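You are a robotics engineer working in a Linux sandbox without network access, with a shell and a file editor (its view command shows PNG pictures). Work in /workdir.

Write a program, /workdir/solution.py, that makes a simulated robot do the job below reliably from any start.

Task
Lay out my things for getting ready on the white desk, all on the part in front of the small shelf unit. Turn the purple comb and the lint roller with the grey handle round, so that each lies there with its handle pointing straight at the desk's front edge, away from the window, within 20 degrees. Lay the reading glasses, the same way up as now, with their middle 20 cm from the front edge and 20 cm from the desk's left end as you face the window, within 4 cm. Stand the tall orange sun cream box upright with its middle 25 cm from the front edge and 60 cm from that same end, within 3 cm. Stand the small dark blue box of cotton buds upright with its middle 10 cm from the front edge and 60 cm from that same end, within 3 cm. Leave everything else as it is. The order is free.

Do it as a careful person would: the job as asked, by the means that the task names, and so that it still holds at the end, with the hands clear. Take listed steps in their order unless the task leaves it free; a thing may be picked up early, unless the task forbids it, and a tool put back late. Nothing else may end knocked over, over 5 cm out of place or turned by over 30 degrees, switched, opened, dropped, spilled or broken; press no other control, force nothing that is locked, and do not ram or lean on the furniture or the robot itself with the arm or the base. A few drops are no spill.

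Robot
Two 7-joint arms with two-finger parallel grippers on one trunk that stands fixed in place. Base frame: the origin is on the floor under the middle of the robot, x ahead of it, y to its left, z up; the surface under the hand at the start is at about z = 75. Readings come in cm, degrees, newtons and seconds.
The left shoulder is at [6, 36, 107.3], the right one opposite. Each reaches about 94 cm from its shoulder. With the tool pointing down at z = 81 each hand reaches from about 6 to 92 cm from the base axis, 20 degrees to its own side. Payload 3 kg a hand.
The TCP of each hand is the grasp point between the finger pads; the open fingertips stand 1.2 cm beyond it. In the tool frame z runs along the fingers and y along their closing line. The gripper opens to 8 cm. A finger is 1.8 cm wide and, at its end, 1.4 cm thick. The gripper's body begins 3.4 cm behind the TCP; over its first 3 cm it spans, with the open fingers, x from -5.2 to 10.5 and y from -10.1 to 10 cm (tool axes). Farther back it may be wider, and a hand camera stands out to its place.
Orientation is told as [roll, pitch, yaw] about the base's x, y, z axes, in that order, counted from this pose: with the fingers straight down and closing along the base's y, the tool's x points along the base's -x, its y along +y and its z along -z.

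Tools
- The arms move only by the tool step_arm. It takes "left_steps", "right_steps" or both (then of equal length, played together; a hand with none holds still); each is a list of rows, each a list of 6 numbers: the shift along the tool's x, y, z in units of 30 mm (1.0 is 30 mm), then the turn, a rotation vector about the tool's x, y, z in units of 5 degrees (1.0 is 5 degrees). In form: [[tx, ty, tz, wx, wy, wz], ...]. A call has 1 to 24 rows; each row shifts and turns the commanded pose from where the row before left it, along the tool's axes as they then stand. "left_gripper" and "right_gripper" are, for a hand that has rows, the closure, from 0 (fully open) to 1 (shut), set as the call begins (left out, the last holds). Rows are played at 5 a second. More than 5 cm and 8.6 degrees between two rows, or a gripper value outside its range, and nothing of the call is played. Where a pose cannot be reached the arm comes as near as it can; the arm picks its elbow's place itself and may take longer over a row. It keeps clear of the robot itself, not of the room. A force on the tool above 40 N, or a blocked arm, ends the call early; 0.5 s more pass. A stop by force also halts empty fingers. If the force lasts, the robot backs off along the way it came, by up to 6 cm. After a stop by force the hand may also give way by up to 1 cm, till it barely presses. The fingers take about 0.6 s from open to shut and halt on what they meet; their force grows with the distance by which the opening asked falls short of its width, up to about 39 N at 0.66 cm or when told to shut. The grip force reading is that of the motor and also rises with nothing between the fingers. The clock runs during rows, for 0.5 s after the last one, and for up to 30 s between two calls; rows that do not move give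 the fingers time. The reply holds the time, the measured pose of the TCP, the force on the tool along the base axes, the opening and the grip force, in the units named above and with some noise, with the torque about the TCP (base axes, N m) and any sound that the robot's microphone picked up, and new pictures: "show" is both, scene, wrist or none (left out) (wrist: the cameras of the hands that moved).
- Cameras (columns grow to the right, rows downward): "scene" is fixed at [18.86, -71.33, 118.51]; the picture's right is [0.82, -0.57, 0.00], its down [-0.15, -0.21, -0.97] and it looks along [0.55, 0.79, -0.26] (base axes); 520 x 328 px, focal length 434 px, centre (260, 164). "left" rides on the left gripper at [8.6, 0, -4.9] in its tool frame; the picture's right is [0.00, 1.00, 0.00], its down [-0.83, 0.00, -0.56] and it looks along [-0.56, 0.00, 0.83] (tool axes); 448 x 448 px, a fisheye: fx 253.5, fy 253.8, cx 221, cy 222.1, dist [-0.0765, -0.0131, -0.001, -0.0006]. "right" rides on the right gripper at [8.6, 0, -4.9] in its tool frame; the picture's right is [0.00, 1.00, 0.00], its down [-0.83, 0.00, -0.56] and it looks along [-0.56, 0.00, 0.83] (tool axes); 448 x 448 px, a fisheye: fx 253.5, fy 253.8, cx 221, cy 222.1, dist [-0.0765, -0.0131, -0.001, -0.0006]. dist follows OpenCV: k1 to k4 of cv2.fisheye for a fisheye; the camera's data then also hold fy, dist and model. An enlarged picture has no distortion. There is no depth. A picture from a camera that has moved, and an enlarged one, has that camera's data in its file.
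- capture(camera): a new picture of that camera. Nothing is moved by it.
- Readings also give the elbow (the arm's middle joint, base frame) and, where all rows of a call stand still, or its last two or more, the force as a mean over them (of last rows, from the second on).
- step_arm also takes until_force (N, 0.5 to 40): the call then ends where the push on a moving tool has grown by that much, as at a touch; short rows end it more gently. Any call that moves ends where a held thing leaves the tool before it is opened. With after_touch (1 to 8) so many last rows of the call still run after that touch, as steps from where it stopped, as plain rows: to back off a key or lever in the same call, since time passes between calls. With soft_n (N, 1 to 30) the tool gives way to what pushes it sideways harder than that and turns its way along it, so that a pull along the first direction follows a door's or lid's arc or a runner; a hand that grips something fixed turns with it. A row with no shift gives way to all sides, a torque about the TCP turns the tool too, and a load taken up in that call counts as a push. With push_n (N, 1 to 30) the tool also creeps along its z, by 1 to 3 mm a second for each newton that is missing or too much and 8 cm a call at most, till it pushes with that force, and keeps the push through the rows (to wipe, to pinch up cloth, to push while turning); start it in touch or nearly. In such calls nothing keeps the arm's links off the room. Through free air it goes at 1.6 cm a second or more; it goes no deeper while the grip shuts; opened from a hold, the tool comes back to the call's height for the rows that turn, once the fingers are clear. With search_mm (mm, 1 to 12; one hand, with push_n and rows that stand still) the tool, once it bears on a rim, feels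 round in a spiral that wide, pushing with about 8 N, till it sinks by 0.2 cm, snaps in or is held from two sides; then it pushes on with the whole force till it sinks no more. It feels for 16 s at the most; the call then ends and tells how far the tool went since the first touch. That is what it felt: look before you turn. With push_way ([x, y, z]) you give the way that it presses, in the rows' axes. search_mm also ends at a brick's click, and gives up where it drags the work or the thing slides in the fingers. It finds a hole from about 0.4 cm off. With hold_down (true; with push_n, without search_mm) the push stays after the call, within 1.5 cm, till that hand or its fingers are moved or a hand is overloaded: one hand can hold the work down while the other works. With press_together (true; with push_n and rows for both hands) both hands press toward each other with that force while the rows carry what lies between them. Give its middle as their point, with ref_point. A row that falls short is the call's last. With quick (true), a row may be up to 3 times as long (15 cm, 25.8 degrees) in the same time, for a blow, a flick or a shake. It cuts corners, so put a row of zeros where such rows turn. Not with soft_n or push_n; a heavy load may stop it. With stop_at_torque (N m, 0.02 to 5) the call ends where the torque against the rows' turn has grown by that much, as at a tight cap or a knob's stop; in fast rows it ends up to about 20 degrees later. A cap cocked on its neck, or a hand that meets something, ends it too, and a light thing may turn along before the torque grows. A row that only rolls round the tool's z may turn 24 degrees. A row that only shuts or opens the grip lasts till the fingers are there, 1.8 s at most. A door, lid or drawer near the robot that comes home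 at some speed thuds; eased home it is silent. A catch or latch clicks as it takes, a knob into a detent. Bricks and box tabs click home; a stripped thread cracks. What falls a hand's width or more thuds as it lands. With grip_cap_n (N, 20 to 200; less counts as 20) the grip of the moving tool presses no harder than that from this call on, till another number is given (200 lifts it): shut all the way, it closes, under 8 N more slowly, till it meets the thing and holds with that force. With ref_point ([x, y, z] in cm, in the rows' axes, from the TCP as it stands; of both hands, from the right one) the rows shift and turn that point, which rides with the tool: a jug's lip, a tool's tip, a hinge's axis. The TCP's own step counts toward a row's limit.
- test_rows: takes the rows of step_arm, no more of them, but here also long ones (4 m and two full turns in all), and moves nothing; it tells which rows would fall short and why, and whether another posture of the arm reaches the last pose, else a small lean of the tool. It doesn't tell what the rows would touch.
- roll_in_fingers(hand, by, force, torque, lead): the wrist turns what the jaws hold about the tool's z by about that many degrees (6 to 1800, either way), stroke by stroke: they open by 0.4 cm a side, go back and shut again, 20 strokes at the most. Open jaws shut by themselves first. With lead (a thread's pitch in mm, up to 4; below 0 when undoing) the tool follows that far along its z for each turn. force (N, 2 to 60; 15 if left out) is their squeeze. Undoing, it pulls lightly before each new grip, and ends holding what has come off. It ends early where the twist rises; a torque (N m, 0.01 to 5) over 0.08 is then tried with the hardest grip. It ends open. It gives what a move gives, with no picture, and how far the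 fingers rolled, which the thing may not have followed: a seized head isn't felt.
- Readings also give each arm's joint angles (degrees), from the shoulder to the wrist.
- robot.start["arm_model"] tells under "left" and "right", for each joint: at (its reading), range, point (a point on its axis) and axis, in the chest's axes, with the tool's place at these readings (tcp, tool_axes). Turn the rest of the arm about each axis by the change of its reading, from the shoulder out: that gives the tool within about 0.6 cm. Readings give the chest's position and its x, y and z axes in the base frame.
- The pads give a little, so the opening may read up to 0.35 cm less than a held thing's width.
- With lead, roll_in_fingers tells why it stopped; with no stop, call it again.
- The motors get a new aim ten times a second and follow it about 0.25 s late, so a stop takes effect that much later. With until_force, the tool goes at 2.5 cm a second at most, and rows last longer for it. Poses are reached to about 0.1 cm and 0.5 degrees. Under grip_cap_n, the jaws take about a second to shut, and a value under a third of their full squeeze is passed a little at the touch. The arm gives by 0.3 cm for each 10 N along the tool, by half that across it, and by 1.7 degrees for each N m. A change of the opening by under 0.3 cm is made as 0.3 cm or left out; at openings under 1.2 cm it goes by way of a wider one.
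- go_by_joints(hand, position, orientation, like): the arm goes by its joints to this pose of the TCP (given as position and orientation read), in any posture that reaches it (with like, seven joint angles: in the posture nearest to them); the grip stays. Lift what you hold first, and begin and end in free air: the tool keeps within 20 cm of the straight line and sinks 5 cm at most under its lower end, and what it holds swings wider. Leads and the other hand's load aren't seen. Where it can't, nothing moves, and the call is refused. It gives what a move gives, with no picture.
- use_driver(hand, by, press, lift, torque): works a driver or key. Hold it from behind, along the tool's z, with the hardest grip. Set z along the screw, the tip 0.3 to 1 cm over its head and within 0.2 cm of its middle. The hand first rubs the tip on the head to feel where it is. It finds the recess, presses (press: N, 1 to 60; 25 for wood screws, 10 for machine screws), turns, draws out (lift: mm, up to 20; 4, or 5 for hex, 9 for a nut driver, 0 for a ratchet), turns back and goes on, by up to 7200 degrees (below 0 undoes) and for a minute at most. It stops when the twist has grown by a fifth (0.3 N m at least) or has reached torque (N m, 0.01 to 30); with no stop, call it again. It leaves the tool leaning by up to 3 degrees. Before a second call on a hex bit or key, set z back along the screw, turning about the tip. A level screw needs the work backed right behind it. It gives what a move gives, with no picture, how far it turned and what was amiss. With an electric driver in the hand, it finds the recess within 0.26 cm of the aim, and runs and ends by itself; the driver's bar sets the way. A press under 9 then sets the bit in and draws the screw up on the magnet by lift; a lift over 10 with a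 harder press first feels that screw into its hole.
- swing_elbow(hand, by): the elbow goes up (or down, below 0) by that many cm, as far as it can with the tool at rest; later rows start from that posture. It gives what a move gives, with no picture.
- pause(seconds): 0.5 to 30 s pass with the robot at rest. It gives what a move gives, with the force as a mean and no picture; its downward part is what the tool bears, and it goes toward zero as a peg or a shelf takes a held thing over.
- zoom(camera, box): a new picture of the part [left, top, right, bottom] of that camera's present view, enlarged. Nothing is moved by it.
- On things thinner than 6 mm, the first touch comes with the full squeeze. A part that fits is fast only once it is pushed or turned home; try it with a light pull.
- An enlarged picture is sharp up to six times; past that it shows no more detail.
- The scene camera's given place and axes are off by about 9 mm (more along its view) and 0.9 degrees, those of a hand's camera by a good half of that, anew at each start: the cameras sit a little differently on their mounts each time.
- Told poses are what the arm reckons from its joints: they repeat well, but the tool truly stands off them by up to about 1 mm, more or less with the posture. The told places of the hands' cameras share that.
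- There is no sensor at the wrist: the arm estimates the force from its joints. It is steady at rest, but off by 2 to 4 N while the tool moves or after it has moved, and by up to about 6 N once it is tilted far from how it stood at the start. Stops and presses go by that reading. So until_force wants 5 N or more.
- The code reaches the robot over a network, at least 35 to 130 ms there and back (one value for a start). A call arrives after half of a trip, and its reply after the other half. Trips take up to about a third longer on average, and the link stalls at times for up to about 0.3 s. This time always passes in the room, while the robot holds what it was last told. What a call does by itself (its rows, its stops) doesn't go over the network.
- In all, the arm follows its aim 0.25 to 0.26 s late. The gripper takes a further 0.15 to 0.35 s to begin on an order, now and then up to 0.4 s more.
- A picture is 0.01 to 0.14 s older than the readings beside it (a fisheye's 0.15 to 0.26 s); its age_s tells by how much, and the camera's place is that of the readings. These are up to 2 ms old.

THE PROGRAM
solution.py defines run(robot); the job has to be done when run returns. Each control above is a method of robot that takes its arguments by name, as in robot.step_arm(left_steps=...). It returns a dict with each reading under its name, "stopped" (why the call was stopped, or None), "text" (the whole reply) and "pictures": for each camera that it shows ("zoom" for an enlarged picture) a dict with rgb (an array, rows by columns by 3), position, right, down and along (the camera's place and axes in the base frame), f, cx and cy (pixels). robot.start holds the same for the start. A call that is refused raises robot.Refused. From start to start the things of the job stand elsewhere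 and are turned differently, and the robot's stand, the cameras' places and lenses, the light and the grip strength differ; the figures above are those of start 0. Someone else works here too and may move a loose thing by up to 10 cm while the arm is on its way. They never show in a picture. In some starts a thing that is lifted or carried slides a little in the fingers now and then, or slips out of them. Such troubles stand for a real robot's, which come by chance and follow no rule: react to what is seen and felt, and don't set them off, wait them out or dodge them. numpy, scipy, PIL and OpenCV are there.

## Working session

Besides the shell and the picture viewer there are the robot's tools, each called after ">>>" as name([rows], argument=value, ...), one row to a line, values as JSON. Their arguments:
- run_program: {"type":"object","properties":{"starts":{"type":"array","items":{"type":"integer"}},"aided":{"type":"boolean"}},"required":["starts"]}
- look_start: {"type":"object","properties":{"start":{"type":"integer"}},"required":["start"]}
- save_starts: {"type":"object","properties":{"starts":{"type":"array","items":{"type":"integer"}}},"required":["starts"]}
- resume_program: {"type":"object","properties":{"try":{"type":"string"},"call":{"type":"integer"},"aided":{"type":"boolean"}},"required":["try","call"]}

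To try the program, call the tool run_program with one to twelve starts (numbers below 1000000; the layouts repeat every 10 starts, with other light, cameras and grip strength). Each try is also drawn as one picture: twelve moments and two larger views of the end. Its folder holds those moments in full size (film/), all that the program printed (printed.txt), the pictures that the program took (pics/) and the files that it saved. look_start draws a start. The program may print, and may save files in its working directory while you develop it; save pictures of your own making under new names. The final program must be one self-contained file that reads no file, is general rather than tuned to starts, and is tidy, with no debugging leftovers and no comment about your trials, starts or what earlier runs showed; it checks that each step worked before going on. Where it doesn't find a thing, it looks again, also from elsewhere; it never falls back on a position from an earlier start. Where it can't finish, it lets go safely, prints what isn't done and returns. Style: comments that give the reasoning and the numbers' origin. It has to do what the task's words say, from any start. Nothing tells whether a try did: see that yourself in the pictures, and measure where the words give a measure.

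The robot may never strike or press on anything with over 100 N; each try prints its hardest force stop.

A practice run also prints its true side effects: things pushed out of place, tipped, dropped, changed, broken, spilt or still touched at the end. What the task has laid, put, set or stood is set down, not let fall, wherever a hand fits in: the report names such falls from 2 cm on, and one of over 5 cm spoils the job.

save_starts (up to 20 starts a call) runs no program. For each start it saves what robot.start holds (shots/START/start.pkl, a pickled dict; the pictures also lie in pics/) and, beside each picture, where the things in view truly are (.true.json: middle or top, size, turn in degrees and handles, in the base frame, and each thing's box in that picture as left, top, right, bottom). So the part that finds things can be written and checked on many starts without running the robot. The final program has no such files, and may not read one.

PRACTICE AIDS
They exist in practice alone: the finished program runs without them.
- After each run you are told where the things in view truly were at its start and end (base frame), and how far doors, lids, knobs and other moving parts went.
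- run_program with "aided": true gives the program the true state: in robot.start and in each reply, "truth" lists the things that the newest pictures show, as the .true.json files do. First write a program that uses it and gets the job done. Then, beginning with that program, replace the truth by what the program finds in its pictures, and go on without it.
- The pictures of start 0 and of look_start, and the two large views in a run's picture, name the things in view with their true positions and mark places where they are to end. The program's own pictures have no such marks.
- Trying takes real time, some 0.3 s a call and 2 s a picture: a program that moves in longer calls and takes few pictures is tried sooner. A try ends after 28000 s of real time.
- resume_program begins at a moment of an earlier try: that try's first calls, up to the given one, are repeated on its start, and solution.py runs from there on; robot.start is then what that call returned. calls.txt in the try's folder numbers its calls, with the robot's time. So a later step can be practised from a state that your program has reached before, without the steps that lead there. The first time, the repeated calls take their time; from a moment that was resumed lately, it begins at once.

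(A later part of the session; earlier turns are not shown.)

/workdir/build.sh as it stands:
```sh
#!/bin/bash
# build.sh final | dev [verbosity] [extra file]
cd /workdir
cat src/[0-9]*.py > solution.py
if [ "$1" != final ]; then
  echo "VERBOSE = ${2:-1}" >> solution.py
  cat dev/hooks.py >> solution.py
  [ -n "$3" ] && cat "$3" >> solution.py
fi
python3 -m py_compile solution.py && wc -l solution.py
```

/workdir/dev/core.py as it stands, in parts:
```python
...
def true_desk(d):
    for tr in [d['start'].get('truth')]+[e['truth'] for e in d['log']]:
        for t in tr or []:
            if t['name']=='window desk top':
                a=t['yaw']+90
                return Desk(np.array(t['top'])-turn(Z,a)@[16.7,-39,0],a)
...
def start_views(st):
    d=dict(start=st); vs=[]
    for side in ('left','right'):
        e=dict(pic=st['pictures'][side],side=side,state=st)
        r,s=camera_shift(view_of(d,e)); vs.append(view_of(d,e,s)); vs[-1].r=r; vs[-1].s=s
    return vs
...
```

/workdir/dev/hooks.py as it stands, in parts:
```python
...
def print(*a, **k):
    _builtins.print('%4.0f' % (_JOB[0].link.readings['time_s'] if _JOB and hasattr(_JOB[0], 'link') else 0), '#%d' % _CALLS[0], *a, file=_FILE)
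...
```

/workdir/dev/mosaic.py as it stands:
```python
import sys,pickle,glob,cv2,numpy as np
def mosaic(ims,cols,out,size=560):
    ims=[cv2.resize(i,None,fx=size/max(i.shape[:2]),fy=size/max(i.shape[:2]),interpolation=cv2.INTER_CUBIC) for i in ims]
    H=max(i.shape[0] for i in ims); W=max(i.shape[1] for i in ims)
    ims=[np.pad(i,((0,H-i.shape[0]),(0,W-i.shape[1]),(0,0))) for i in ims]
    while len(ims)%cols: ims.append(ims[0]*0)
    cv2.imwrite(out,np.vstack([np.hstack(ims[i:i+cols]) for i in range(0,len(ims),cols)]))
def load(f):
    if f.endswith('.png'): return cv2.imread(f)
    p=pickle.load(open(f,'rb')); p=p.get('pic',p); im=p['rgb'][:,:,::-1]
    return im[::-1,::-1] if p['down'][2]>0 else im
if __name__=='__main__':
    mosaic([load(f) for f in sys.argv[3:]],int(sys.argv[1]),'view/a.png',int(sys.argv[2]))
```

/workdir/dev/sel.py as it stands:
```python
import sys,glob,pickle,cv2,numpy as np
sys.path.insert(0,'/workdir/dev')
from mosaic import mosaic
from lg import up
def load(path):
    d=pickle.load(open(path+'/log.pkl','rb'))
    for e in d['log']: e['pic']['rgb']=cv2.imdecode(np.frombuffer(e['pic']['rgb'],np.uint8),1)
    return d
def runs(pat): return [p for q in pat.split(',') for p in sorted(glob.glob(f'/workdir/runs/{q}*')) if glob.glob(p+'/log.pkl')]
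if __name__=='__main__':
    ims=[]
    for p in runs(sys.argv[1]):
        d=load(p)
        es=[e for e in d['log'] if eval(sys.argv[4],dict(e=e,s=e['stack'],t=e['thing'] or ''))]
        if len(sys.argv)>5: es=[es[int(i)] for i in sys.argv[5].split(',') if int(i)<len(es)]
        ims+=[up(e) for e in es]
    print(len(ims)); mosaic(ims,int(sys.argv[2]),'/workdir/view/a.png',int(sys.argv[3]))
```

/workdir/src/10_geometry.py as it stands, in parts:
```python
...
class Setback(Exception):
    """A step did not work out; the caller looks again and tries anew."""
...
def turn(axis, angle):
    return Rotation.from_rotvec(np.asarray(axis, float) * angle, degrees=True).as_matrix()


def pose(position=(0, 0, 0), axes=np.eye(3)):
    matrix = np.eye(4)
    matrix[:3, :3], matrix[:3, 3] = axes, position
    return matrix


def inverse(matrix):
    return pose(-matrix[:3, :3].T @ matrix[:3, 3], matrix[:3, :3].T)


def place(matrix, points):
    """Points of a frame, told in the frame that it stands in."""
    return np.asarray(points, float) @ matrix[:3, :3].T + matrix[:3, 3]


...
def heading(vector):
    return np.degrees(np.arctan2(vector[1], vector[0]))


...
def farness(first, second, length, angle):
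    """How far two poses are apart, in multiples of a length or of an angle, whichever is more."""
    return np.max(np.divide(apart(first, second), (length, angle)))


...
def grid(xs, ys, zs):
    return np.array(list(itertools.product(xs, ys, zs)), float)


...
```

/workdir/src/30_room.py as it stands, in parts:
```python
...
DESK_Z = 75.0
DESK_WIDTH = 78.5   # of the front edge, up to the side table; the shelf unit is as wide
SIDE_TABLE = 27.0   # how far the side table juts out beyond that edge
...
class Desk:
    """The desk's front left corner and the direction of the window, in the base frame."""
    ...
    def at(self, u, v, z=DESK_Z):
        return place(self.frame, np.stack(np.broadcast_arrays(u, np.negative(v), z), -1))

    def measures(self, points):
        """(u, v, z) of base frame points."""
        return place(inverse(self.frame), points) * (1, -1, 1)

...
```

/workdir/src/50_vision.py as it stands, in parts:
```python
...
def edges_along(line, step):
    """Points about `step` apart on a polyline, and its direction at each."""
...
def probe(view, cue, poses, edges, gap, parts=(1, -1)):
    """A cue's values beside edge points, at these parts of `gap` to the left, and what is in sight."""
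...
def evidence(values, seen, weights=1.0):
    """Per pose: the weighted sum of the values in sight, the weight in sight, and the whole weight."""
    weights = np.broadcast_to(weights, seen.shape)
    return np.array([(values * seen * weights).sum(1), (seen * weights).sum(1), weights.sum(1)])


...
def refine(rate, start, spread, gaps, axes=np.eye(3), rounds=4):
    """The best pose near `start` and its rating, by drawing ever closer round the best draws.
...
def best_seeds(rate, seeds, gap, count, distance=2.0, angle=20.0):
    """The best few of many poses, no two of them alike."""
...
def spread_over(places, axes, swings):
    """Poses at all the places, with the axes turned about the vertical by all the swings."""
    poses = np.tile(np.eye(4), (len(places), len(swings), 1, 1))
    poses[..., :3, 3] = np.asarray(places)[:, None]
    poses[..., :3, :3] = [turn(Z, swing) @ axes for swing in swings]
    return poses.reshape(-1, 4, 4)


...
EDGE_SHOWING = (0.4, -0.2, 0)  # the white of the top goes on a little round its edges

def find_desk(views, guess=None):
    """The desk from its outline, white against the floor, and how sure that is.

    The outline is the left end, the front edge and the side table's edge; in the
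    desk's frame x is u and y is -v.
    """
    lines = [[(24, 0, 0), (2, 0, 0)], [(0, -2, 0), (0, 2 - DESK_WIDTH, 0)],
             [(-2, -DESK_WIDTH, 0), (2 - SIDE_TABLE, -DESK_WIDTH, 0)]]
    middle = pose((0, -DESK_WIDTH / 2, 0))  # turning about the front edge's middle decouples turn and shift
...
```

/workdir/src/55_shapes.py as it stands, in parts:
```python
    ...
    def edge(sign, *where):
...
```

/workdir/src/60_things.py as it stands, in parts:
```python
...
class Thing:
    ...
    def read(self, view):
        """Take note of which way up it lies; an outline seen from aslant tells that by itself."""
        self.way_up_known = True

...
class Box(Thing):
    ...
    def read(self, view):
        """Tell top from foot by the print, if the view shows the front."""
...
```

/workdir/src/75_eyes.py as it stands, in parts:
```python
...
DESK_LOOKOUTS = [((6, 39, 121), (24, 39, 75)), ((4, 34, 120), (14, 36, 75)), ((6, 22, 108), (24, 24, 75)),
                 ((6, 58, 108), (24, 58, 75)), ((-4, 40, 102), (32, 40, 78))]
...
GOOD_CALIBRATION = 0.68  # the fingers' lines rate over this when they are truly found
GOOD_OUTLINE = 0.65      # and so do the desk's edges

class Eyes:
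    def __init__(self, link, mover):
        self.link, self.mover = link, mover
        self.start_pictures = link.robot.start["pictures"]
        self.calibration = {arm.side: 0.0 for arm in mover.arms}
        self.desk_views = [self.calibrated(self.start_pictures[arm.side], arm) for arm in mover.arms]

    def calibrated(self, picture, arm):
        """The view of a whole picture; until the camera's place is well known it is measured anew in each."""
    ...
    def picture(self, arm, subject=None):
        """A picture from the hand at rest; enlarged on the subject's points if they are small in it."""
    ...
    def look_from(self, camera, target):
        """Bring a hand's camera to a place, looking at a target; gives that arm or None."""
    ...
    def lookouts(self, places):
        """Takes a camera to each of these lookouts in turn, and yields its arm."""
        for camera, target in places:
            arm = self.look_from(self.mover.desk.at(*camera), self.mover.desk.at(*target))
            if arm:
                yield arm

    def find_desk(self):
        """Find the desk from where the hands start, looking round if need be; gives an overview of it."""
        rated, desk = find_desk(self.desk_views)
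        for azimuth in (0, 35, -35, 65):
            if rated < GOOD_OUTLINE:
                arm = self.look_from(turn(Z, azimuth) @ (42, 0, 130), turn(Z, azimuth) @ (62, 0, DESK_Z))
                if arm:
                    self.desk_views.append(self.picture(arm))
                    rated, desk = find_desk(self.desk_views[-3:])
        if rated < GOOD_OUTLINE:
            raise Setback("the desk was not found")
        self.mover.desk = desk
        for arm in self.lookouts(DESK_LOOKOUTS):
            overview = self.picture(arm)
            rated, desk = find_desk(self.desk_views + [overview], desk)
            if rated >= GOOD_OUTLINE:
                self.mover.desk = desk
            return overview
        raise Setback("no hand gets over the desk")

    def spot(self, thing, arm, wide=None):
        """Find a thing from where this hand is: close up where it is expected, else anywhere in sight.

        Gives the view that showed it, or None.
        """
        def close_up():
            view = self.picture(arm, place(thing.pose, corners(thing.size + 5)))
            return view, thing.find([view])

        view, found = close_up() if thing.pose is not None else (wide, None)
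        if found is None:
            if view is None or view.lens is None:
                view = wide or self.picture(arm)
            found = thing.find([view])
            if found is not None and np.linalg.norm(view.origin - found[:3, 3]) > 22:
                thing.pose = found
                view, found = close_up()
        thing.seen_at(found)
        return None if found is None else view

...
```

View /workdir/view/a.png

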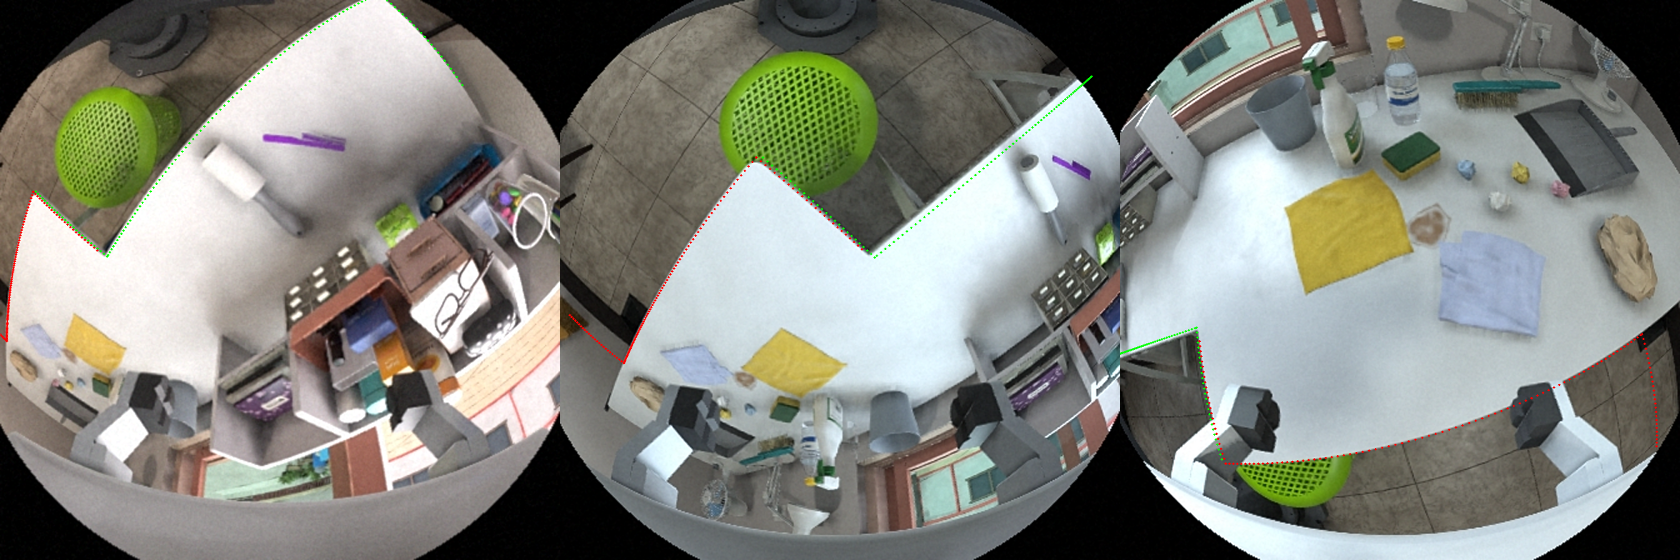

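```bash
cd /workdir && python3 - <<'E'
s=open('src/50_vision.py').read()
old=s[s.index("def find_desk(views, guess=None):"):]
new='''def find_desk(views):
    """The desk from its outline, white against the floor, and the ratings of that outline's four parts.

    They are the left end, the front edge and the side table's two edges; it takes them all
    to tell the desk's corner from the side table's.  In the desk's frame x is u and y is -v.
    """
    lines = [[(24, 0, 0), (2, 0, 0)], [(0, -2, 0), (0, 2 - DESK_WIDTH, 0)],
             [(-2, -DESK_WIDTH, 0), (2 - SIDE_TABLE, -DESK_WIDTH, 0)],
             [(-SIDE_TABLE, -DESK_WIDTH - 3, 0), (-SIDE_TABLE, -DESK_WIDTH - 30, 0)]]
    middle = pose((0, -DESK_WIDTH / 2, 0))  # turning about the front edge's middle decouples turn and shift
    parts = [edges_along(place(inverse(middle), line), step) for line, step in zip(lines, (2, 4, 2.5, 5))]

    def best_view(edges, poses, gap):
        probes = (probe(view, "lightness", poses, edges, gap) for view in views)
        pieces = [evidence(np.tanh((left - right) / 0.3), seen) for left, right, seen in probes]
        return sum(pieces) / np.maximum(1, sum(piece[1] / piece[2] for piece in pieces)), pieces[0][2]

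    def ratings(poses, gap):
        return np.array([total[0] / whole for total, whole in (best_view(edges, poses, gap) for edges in parts)])

    def rate(poses, gap):
        return np.average(ratings(poses, gap), 0, weights=(2, 4, 2, 1))

    places = grid(np.arange(20, 80, 2.5), np.arange(-70, 70, 2.5), (DESK_Z,))  # anywhere within reach
    seeds = best_seeds(rate, spread_over(places, np.eye(3), np.arange(-75, 76, 5)), 2.0, 6, 6, 12)
    found = max((refine(rate, seed, (1.5, 1.5, 0, 0, 0, 2.5), (1.5, 0.7, 0.3)) for seed in seeds),
                key=lambda fit: fit[0])[1]
    corner = found @ inverse(middle) @ pose(EDGE_SHOWING)
    return Desk(corner[:3, 3], heading(corner[:3, 0])), ratings(found[None], 0.6)[:, 0]


'''
new=new.replace('''    def best_view(edges, poses, gap):
        probes = (probe(view, "lightness", poses, edges, gap) for view in views)
        pieces = [evidence(np.tanh((left - right) / 0.3), seen) for left, right, seen in probes]
        return sum(pieces) / np.maximum(1, sum(piece[1] / piece[2] for piece in pieces)), pieces[0][2]

    def ratings(poses, gap):
        return np.array([total[0] / whole for total, whole in (best_view(edges, poses, gap) for edges in parts)])
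''','''    def rating_of(edges, poses, gap):
        """The mean over a part's points; one that no view shows counts as nothing."""
        left, right, seen = np.swapaxes([probe(view, "lightness", poses, edges, gap) for view in views], 0, 1)
        return ((np.tanh((left - right) / 0.3) * seen).sum(0) / np.maximum(1, seen.sum(0))).mean(1)

    def ratings(poses, gap):
        return np.array([rating_of(edges, poses, gap) for edges in parts])
''')
s=s.replace(old,new)
open('src/50_vision.py','w').write(s)
s=open('src/75_eyes.py').read()
old=s[s.index("    def find_desk(self):"):s.index("    def spot(")]
new='''    def find_desk(self):
        """Find the desk from where the hands start, looking round if need be; gives an overview of it."""
        views, overview = list(self.start_views), None
        azimuths = [0, 35, -35, 65]
        for _ in range(8):
            desk, ratings = find_desk(views[-4:])
            # The overview has to bear out the desk that it was aimed at, with both ends.
            if overview and ratings[:3].min() >= GOOD_OUTLINE and farness(desk.frame, self.mover.desk.frame, 5, 8) < 1:
                self.mover.desk = desk
                return overview
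            promising = ratings[1] >= GOOD_OUTLINE and max(ratings[0], ratings[2]) >= GOOD_OUTLINE
            if promising and not (overview and farness(desk.frame, self.mover.desk.frame, 5, 8) < 1):
                self.mover.desk = desk
                overview = next((self.picture(arm) for arm in self.lookouts(DESK_LOOKOUTS)), None)
                views += [overview] if overview else []
            elif azimuths:
                aside = turn(Z, azimuths.pop(0))
                arm = self.look_from(aside @ (42, 0, 130), aside @ (62, 0, DESK_Z))
                views += [self.picture(arm)] if arm else []
        raise Setback("the desk was not found")

'''
s=s.replace(old,new).replace("self.desk_views = [","self.start_views = [")
s=s.replace("GOOD_OUTLINE = 0.65      # and so do the desk's edges","GOOD_OUTLINE = 0.55      # and an edge of the desk, of which the fingers may hide a third, over this")
open('src/75_eyes.py','w').write(s)
E
cat > dev/t8.py <<'E'
exec(open('/workdir/dev/core.py').read())
import time,pickle,json
for i in range(20):
    st=pickle.load(open(f'/workdir/shots/{i}/start.pkl','rb'))
    tr=[t for f in glob.glob(f'/workdir/shots/{i}/pics/*.true.json') for t in (lambda j: j if isinstance(j,list) else j.get('things',j))(json.load(open(f)))]
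    td=true_desk(dict(start=dict(truth=tr),log=[]))
    vs=start_views(st)
    t=time.time(); dk,r=find_desk(vs)
    print(i,r, td.measures(dk.at(0,0))[:2], td.measures(dk.at(0,60))[:2],'%.1fs'%(time.time()-t))
for p in runs('013,014,015'):
    d=load(p); vs=start_views(d['start']); td=true_desk(d); V=calibrated(d)
    d0,r0=find_desk(vs); dk,r=find_desk(vs+[V(d['log'][0])])
    print(p[-2:],r0,td.measures(d0.at(0,0))[:2],r, td.measures(dk.at(20,20))[:2]-20, td.measures(dk.at(20,60))[:2]-(20,60))
E
python3 dev/t8.py
```

```text
0 [0.98 0.99 0.63 0.  ] [ 0.33 -0.26] [ 0.37 59.74] 1.4s
1 [0.99 0.99 0.98 0.97] [-0.27  0.19] [ 0.08 60.18] 1.4s
2 [0.97 1.   0.99 0.  ] [-0.31  0.34] [ 0.12 60.34] 1.3s
3 [0.98 0.97 0.33 0.  ] [0.52 0.1 ] [ 0.11 60.1 ] 1.4s
4 [0.97 0.93 1.   0.  ] [-0.13 -0.02] [ 0.3  59.98] 1.4s
5 [0.98 1.   0.95 0.16] [ 0.28 -0.03] [ 0.07 59.97] 1.4s
6 [0.96 0.99 0.98 0.  ] [-0.51  0.13] [-0.18 60.13] 1.4s
7 [0.89 0.99 0.99 0.  ] [-0.2  0.3] [-0.17 60.3 ] 1.3s
8 [0.98 1.   0.88 0.  ] [-0.02  0.32] [-0.28 60.32] 1.3s
9 [0.98 1.   0.77 0.  ] [0.16 0.41] [ 0.16 60.41] 1.4s
10 [0.97 0.96 0.94 0.  ] [-0.24 -0.04] [ 0.19 59.96] 1.3s
11 [0.99 0.99 0.97 0.92] [-0.99 -0.12] [-0.55 59.87] 1.4s
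12 [0.98 1.   0.97 0.19] [-0.23  0.26] [ 0.03 60.26] 1.3s
13 [0.96 1.   0.36 0.  ] [-0.13 -0.43] [ 0.28 59.57] 1.4s
14 [0.88 0.95 0.88 0.  ] [-0.12 -0.23] [ 0.34 59.77] 1.3s
15 [0.97 1.   0.96 0.  ] [-0.26  0.11] [-0.12 60.11] 1.3s
16 [0.95 0.98 0.76 0.  ] [ 0.32 -0.39] [ 0.32 59.61] 1.3s
17 [0.96 1.   0.54 0.  ] [-0.46  0.35] [ 0.06 60.35] 1.3s
18 [0.97 0.99 0.99 0.  ] [0.27 0.45] [-0.06 60.45] 1.3s
19 [0.98 1.   0.33 0.  ] [-0.11 -0.34] [-0.23 59.66] 1.3s
31 [0.99 0.99 0.98 0.97] [-0.19 -0.08] [0.99 0.99 0.98 0.97] [-0.08 -0.15] [ 0.12 -0.15]
32 [0.94 1.   0.99 0.58] [-0.3   0.18] [0.96 1.   0.98 0.58] [-0.07 -0.01] [ 0.19 -0.01]
33 [0.98 0.99 0.88 0.  ] [-0.16  0.32] [0.98 0.99 0.76 0.  ] [0.16 0.15] [0.52 0.14]
34 [0.97 0.97 0.76 0.  ] [-0.24  0.49] [0.98 0.97 0.76 0.  ] [-0.13  0.39] [0.07 0.39]
35 [0.71 1.   0.99 0.  ] [ 0.12 -0.22] [0.79 1.   0.98 0.  ] [-0.06 -0.54] [-0.05 -0.54]
36 [0.9  0.98 0.66 0.  ] [-0.18  0.1 ] [0.92 0.99 0.64 0.  ] [-0.19 -0.13] [-0.12 -0.13]
12 [0.98 1.   0.97 0.19] [-0.23  0.26] [0.98 1.   0.97 0.19] [-0.16  0.16] [0.06 0.16]
14 [0.88 0.95 0.88 0.  ] [-0.12 -0.23] [0.89 0.96 0.87 0.  ] [ 0.07 -0.26] [ 0.34 -0.26]
27 [0.93 1.   0.53 0.  ] [-0.47  0.72] [0.95 1.   0.53 0.  ] [-0.04  0.44] [0.61 0.43]
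37 [0.51 1.   0.99 0.  ] [0.45 0.94] [0.66 1.   0.98 0.  ] [0.31 1.07] [0.14 1.07]
38 [0.98 1.   0.98 0.  ] [-0.6   0.26] [0.98 1.   0.96 0.  ] [-0.33  0.09] [0.02 0.09]
39 [0.96 1.   0.98 0.08] [-0.11  0.12] [0.96 1.   0.96 0.07] [0.04 0.11] [0.07 0.11]
40 [0.93 1.   0.99 0.19] [-0.06  0.07] [0.93 1.   0.98 0.19] [-0.04  0.13] [0.02 0.13]
41 [0.45 0.79 0.97 0.96] [-0.32  0.51] [0.45 0.73 0.97 0.97] [-0.16  0.34] [0.1  0.34]
42 [0.97 1.   0.98 0.  ] [-0.2   0.25] [0.97 1.   0.97 0.  ] [-0.15  0.13] [0.05 0.13]
43 [0.95 0.99 0.97 0.  ] [-0.6   0.05] [0.95 1.   0.93 0.  ] [-0.33 -0.24] [-0.09 -0.25]
```

```bash
cd /workdir && python3 - <<'E'
s=open('src/75_eyes.py').read()
old=s[s.index("    def find_desk(self):"):s.index("    def spot(")]
new='''    def find_desk(self):
        """Find the desk from where the hands start, looking round if need be; gives an overview of it."""
        views = list(self.start_views)
        for azimuth in (None, 0, 35, -35, 65):
            if azimuth is not None:
                arm = self.look_from(turn(Z, azimuth) @ (42, 0, 130), turn(Z, azimuth) @ (62, 0, DESK_Z))
                views += [self.picture(arm)] if arm else []
            desk, ratings = find_desk(views)
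            if ratings[:3].mean() < 0.55:  # true outlines rate 0.7 and more
                continue
            self.mover.desk = desk
            for arm in itertools.islice(self.lookouts(DESK_LOOKOUTS), 1):
                views.append(self.picture(arm))
                desk, ratings = find_desk(views)
                # The overview has to bear it out, with a good part of each edge.
                if ratings[:3].min() > 0.25 and farness(desk.frame, self.mover.desk.frame, 5, 8) < 1:
                    self.mover.desk = desk
                    return views[-1]
        raise Setback("the desk was not found")

'''
s=s.replace(old,new)
s=s.replace("GOOD_OUTLINE = 0.55      # and an edge of the desk, of which the fingers may hide a third, over this\n","")
open('src/75_eyes.py','w').write(s)
E
./build.sh dev 1;  echo == 43; grep -v "held\]" runs/015_start43/dev.txt | cut -c1-210 | uniq | sed -n 14,62p
```

```text
1994 solution.py
== 43
 241 #145    [truth] reading glasses [22.1 18.  75.8] yaw -30.0 tilt 101 moved 0.1
 295 #177   find blue box of  0.98 [36.2 42.5 94.3] up 1.0 err [-0.4  0.4 -0. ] 0
 297 #179   find blue box of  1.00 [36.3 42.6 94.3] up 1.0 err [-0.3  0.4 -0. ] -2
 297 #179   plan blue box of  left cost 1.7 goal [10.  60.  78.9] up 1.0  0.1s
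 326 #197    [truth] blue cotton bud box [14.7 54.8 78.9] yaw -92.0 tilt 0 moved 10.2
 329 #199 blue box of cotton buds: TEST DROP 5/8 from [11. 58. 87.]
 343 #207   find blue box of  0.84 [14.4 54.3 78.9] up 1.0 err [-0.4  0.5  0. ] 2
 346 #209   find blue box of  0.89 [14.4 54.2 78.9] up 1.0 err [-0.4  0.5  0. ] 1
 352 #213   plan blue box of  left cost 1.7 goal [10.  60.  78.9] up 1.0  0.1s
 395 #243   find orange sun c 0.95 [39.2 41.8 97.5] up 1.0 err [-0.5  0.3 -0. ] -2
 395 #243   plan orange sun c right cost 1.9 goal [25.  60.  82.1] up 1.0  0.1s
 423 #260    [truth] orange sun cream box [18.2 54.8 77.1] yaw 125.0 tilt 90 moved 32.4
 423 #260    [truth] blue cotton bud box [ 8.3 60.8 78.9] yaw -62.0 tilt 0 moved 1.8
 426 #262 orange sun cream box: TEST DROP 0/7 from [ 25.  43. 112.]
 442 #271   find orange sun c 0.92 [17.9 54.3 77.1] up 0.0 err [-0.3  0.5  0. ] 79
 446 #273   find orange sun c 0.96 [17.9 54.2 77.1] up 0.0 err [-0.4  0.6  0. ] 79
 451 #277   plan orange sun c left cost 7.6 goal [12.  39.  77.1] up -0.0  0.1s
 470 #286    [truth] orange sun cream box [18.3 54.9 77.1] yaw -65.0 tilt 90 moved 0.1
 487 #300   plan orange sun c left cost 4.7 goal [12.  39.  77.1] up -0.0  0.2s
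 500 #309    [truth] orange sun cream box [12.1 39.2 77.1] yaw 112.0 tilt 90 moved 0.1
 513 #320   plan orange sun c left cost 4.7 goal [12.  39.  77.1] up -0.0  0.2s
 526 #329    [truth] orange sun cream box [11.8 39.1 77.1] yaw 111.0 tilt 90 moved 0.2
 539 #340   plan orange sun c left cost 4.7 goal [12.  39.  77.1] up -0.0  0.2s
 551 #349    [truth] orange sun cream box [11.8 39.1 77.1] yaw -63.0 tilt 90 moved 0.0
 564 #360   plan orange sun c left cost 4.7 goal [12.  39.  77.1] up -0.0  0.2s
 577 #369    [truth] orange sun cream box [11.9 39.1 77.1] yaw -64.0 tilt 90 moved 0.2
 599 #389   find purple comb 0.99 [15.7 30.6 75.2] up 1.0 err [-0.3  0.4  0. ] 0
 601 #393   find blue box of  0.93 [ 8.1 60.1 78.9] up 1.0 err [-0.2  0.7  0. ] -1
 604 #395   plan orange sun c left cost 5.5 goal [12.  39.  77.1] up -0.0  0.2s
 617 #404    [truth] orange sun cream box [11.9 38.9 77.1] yaw 110.0 tilt 90 moved 0.1
 630 #415   plan orange sun c left cost 4.8 goal [12.  39.  77.1] up -0.0  0.2s
 642 #424    [truth] orange sun cream box [12.  38.9 77.1] yaw -67.0 tilt 90 moved 0.1
 655 #435   plan orange sun c left cost 4.8 goal [12.  39.  77.1] up -0.0  0.2s
 680 #455   plan orange sun c left cost 4.8 goal [12.  39.  77.1] up -0.0  0.2s
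 706 #475   plan orange sun c left cost 4.8 goal [12.  39.  77.1] up -0.0  0.2s
 718 #484    [truth] orange sun cream box [12.  38.8 77.1] yaw 113.0 tilt 90 moved 0.2
 731 #495   plan orange sun c left cost 4.8 goal [12.  39.  77.1] up -0.0  0.2s
 744 #504    [truth] orange sun cream box [12.  38.8 77.1] yaw 155.0 tilt 90 moved 0.1
 762 #522   find purple comb 0.99 [15.6 30.6 75.2] up 1.0 err [-0.3  0.5  0. ] 0
 765 #526   find blue box of  0.93 [ 8.1 60.1 78.9] up 1.0 err [-0.2  0.7  0. ] -1
 766 #528 orange sun cream box: there is no way to take it and put it down
 769 #532   find lint roller 0.92 [15.7 45.6 77.6] up 1.0 err [-0.4  0.3 -0. ] 1
 770 #534   find purple comb 0.99 [15.6 30.6 75.2] up 1.0 err [-0.3  0.5 -0. ] 0
 772 #538   find blue box of  0.92 [ 8.1 60.1 78.9] up 1.0 err [-0.2  0.7  0. ] -1
 773 #540   plan lint roller right cost 14.2 goal [16.  72.  77.6] up 1.0  0.8s
 808 #564   plan purple comb left cost 14.7 goal [16.   8.  75.2] up 1.0  0.7s
 844 #588   plan orange sun c left cost 3.0 goal [25.  60.  82.1] up 1.0  0.1s
 860 #599    [truth] orange sun cream box [12.  39.  77.1] yaw -67.0 tilt 90 moved 0.1
 865 #603 orange sun cream box: the left arm refuses a move: it found no way there; nothing moved
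```

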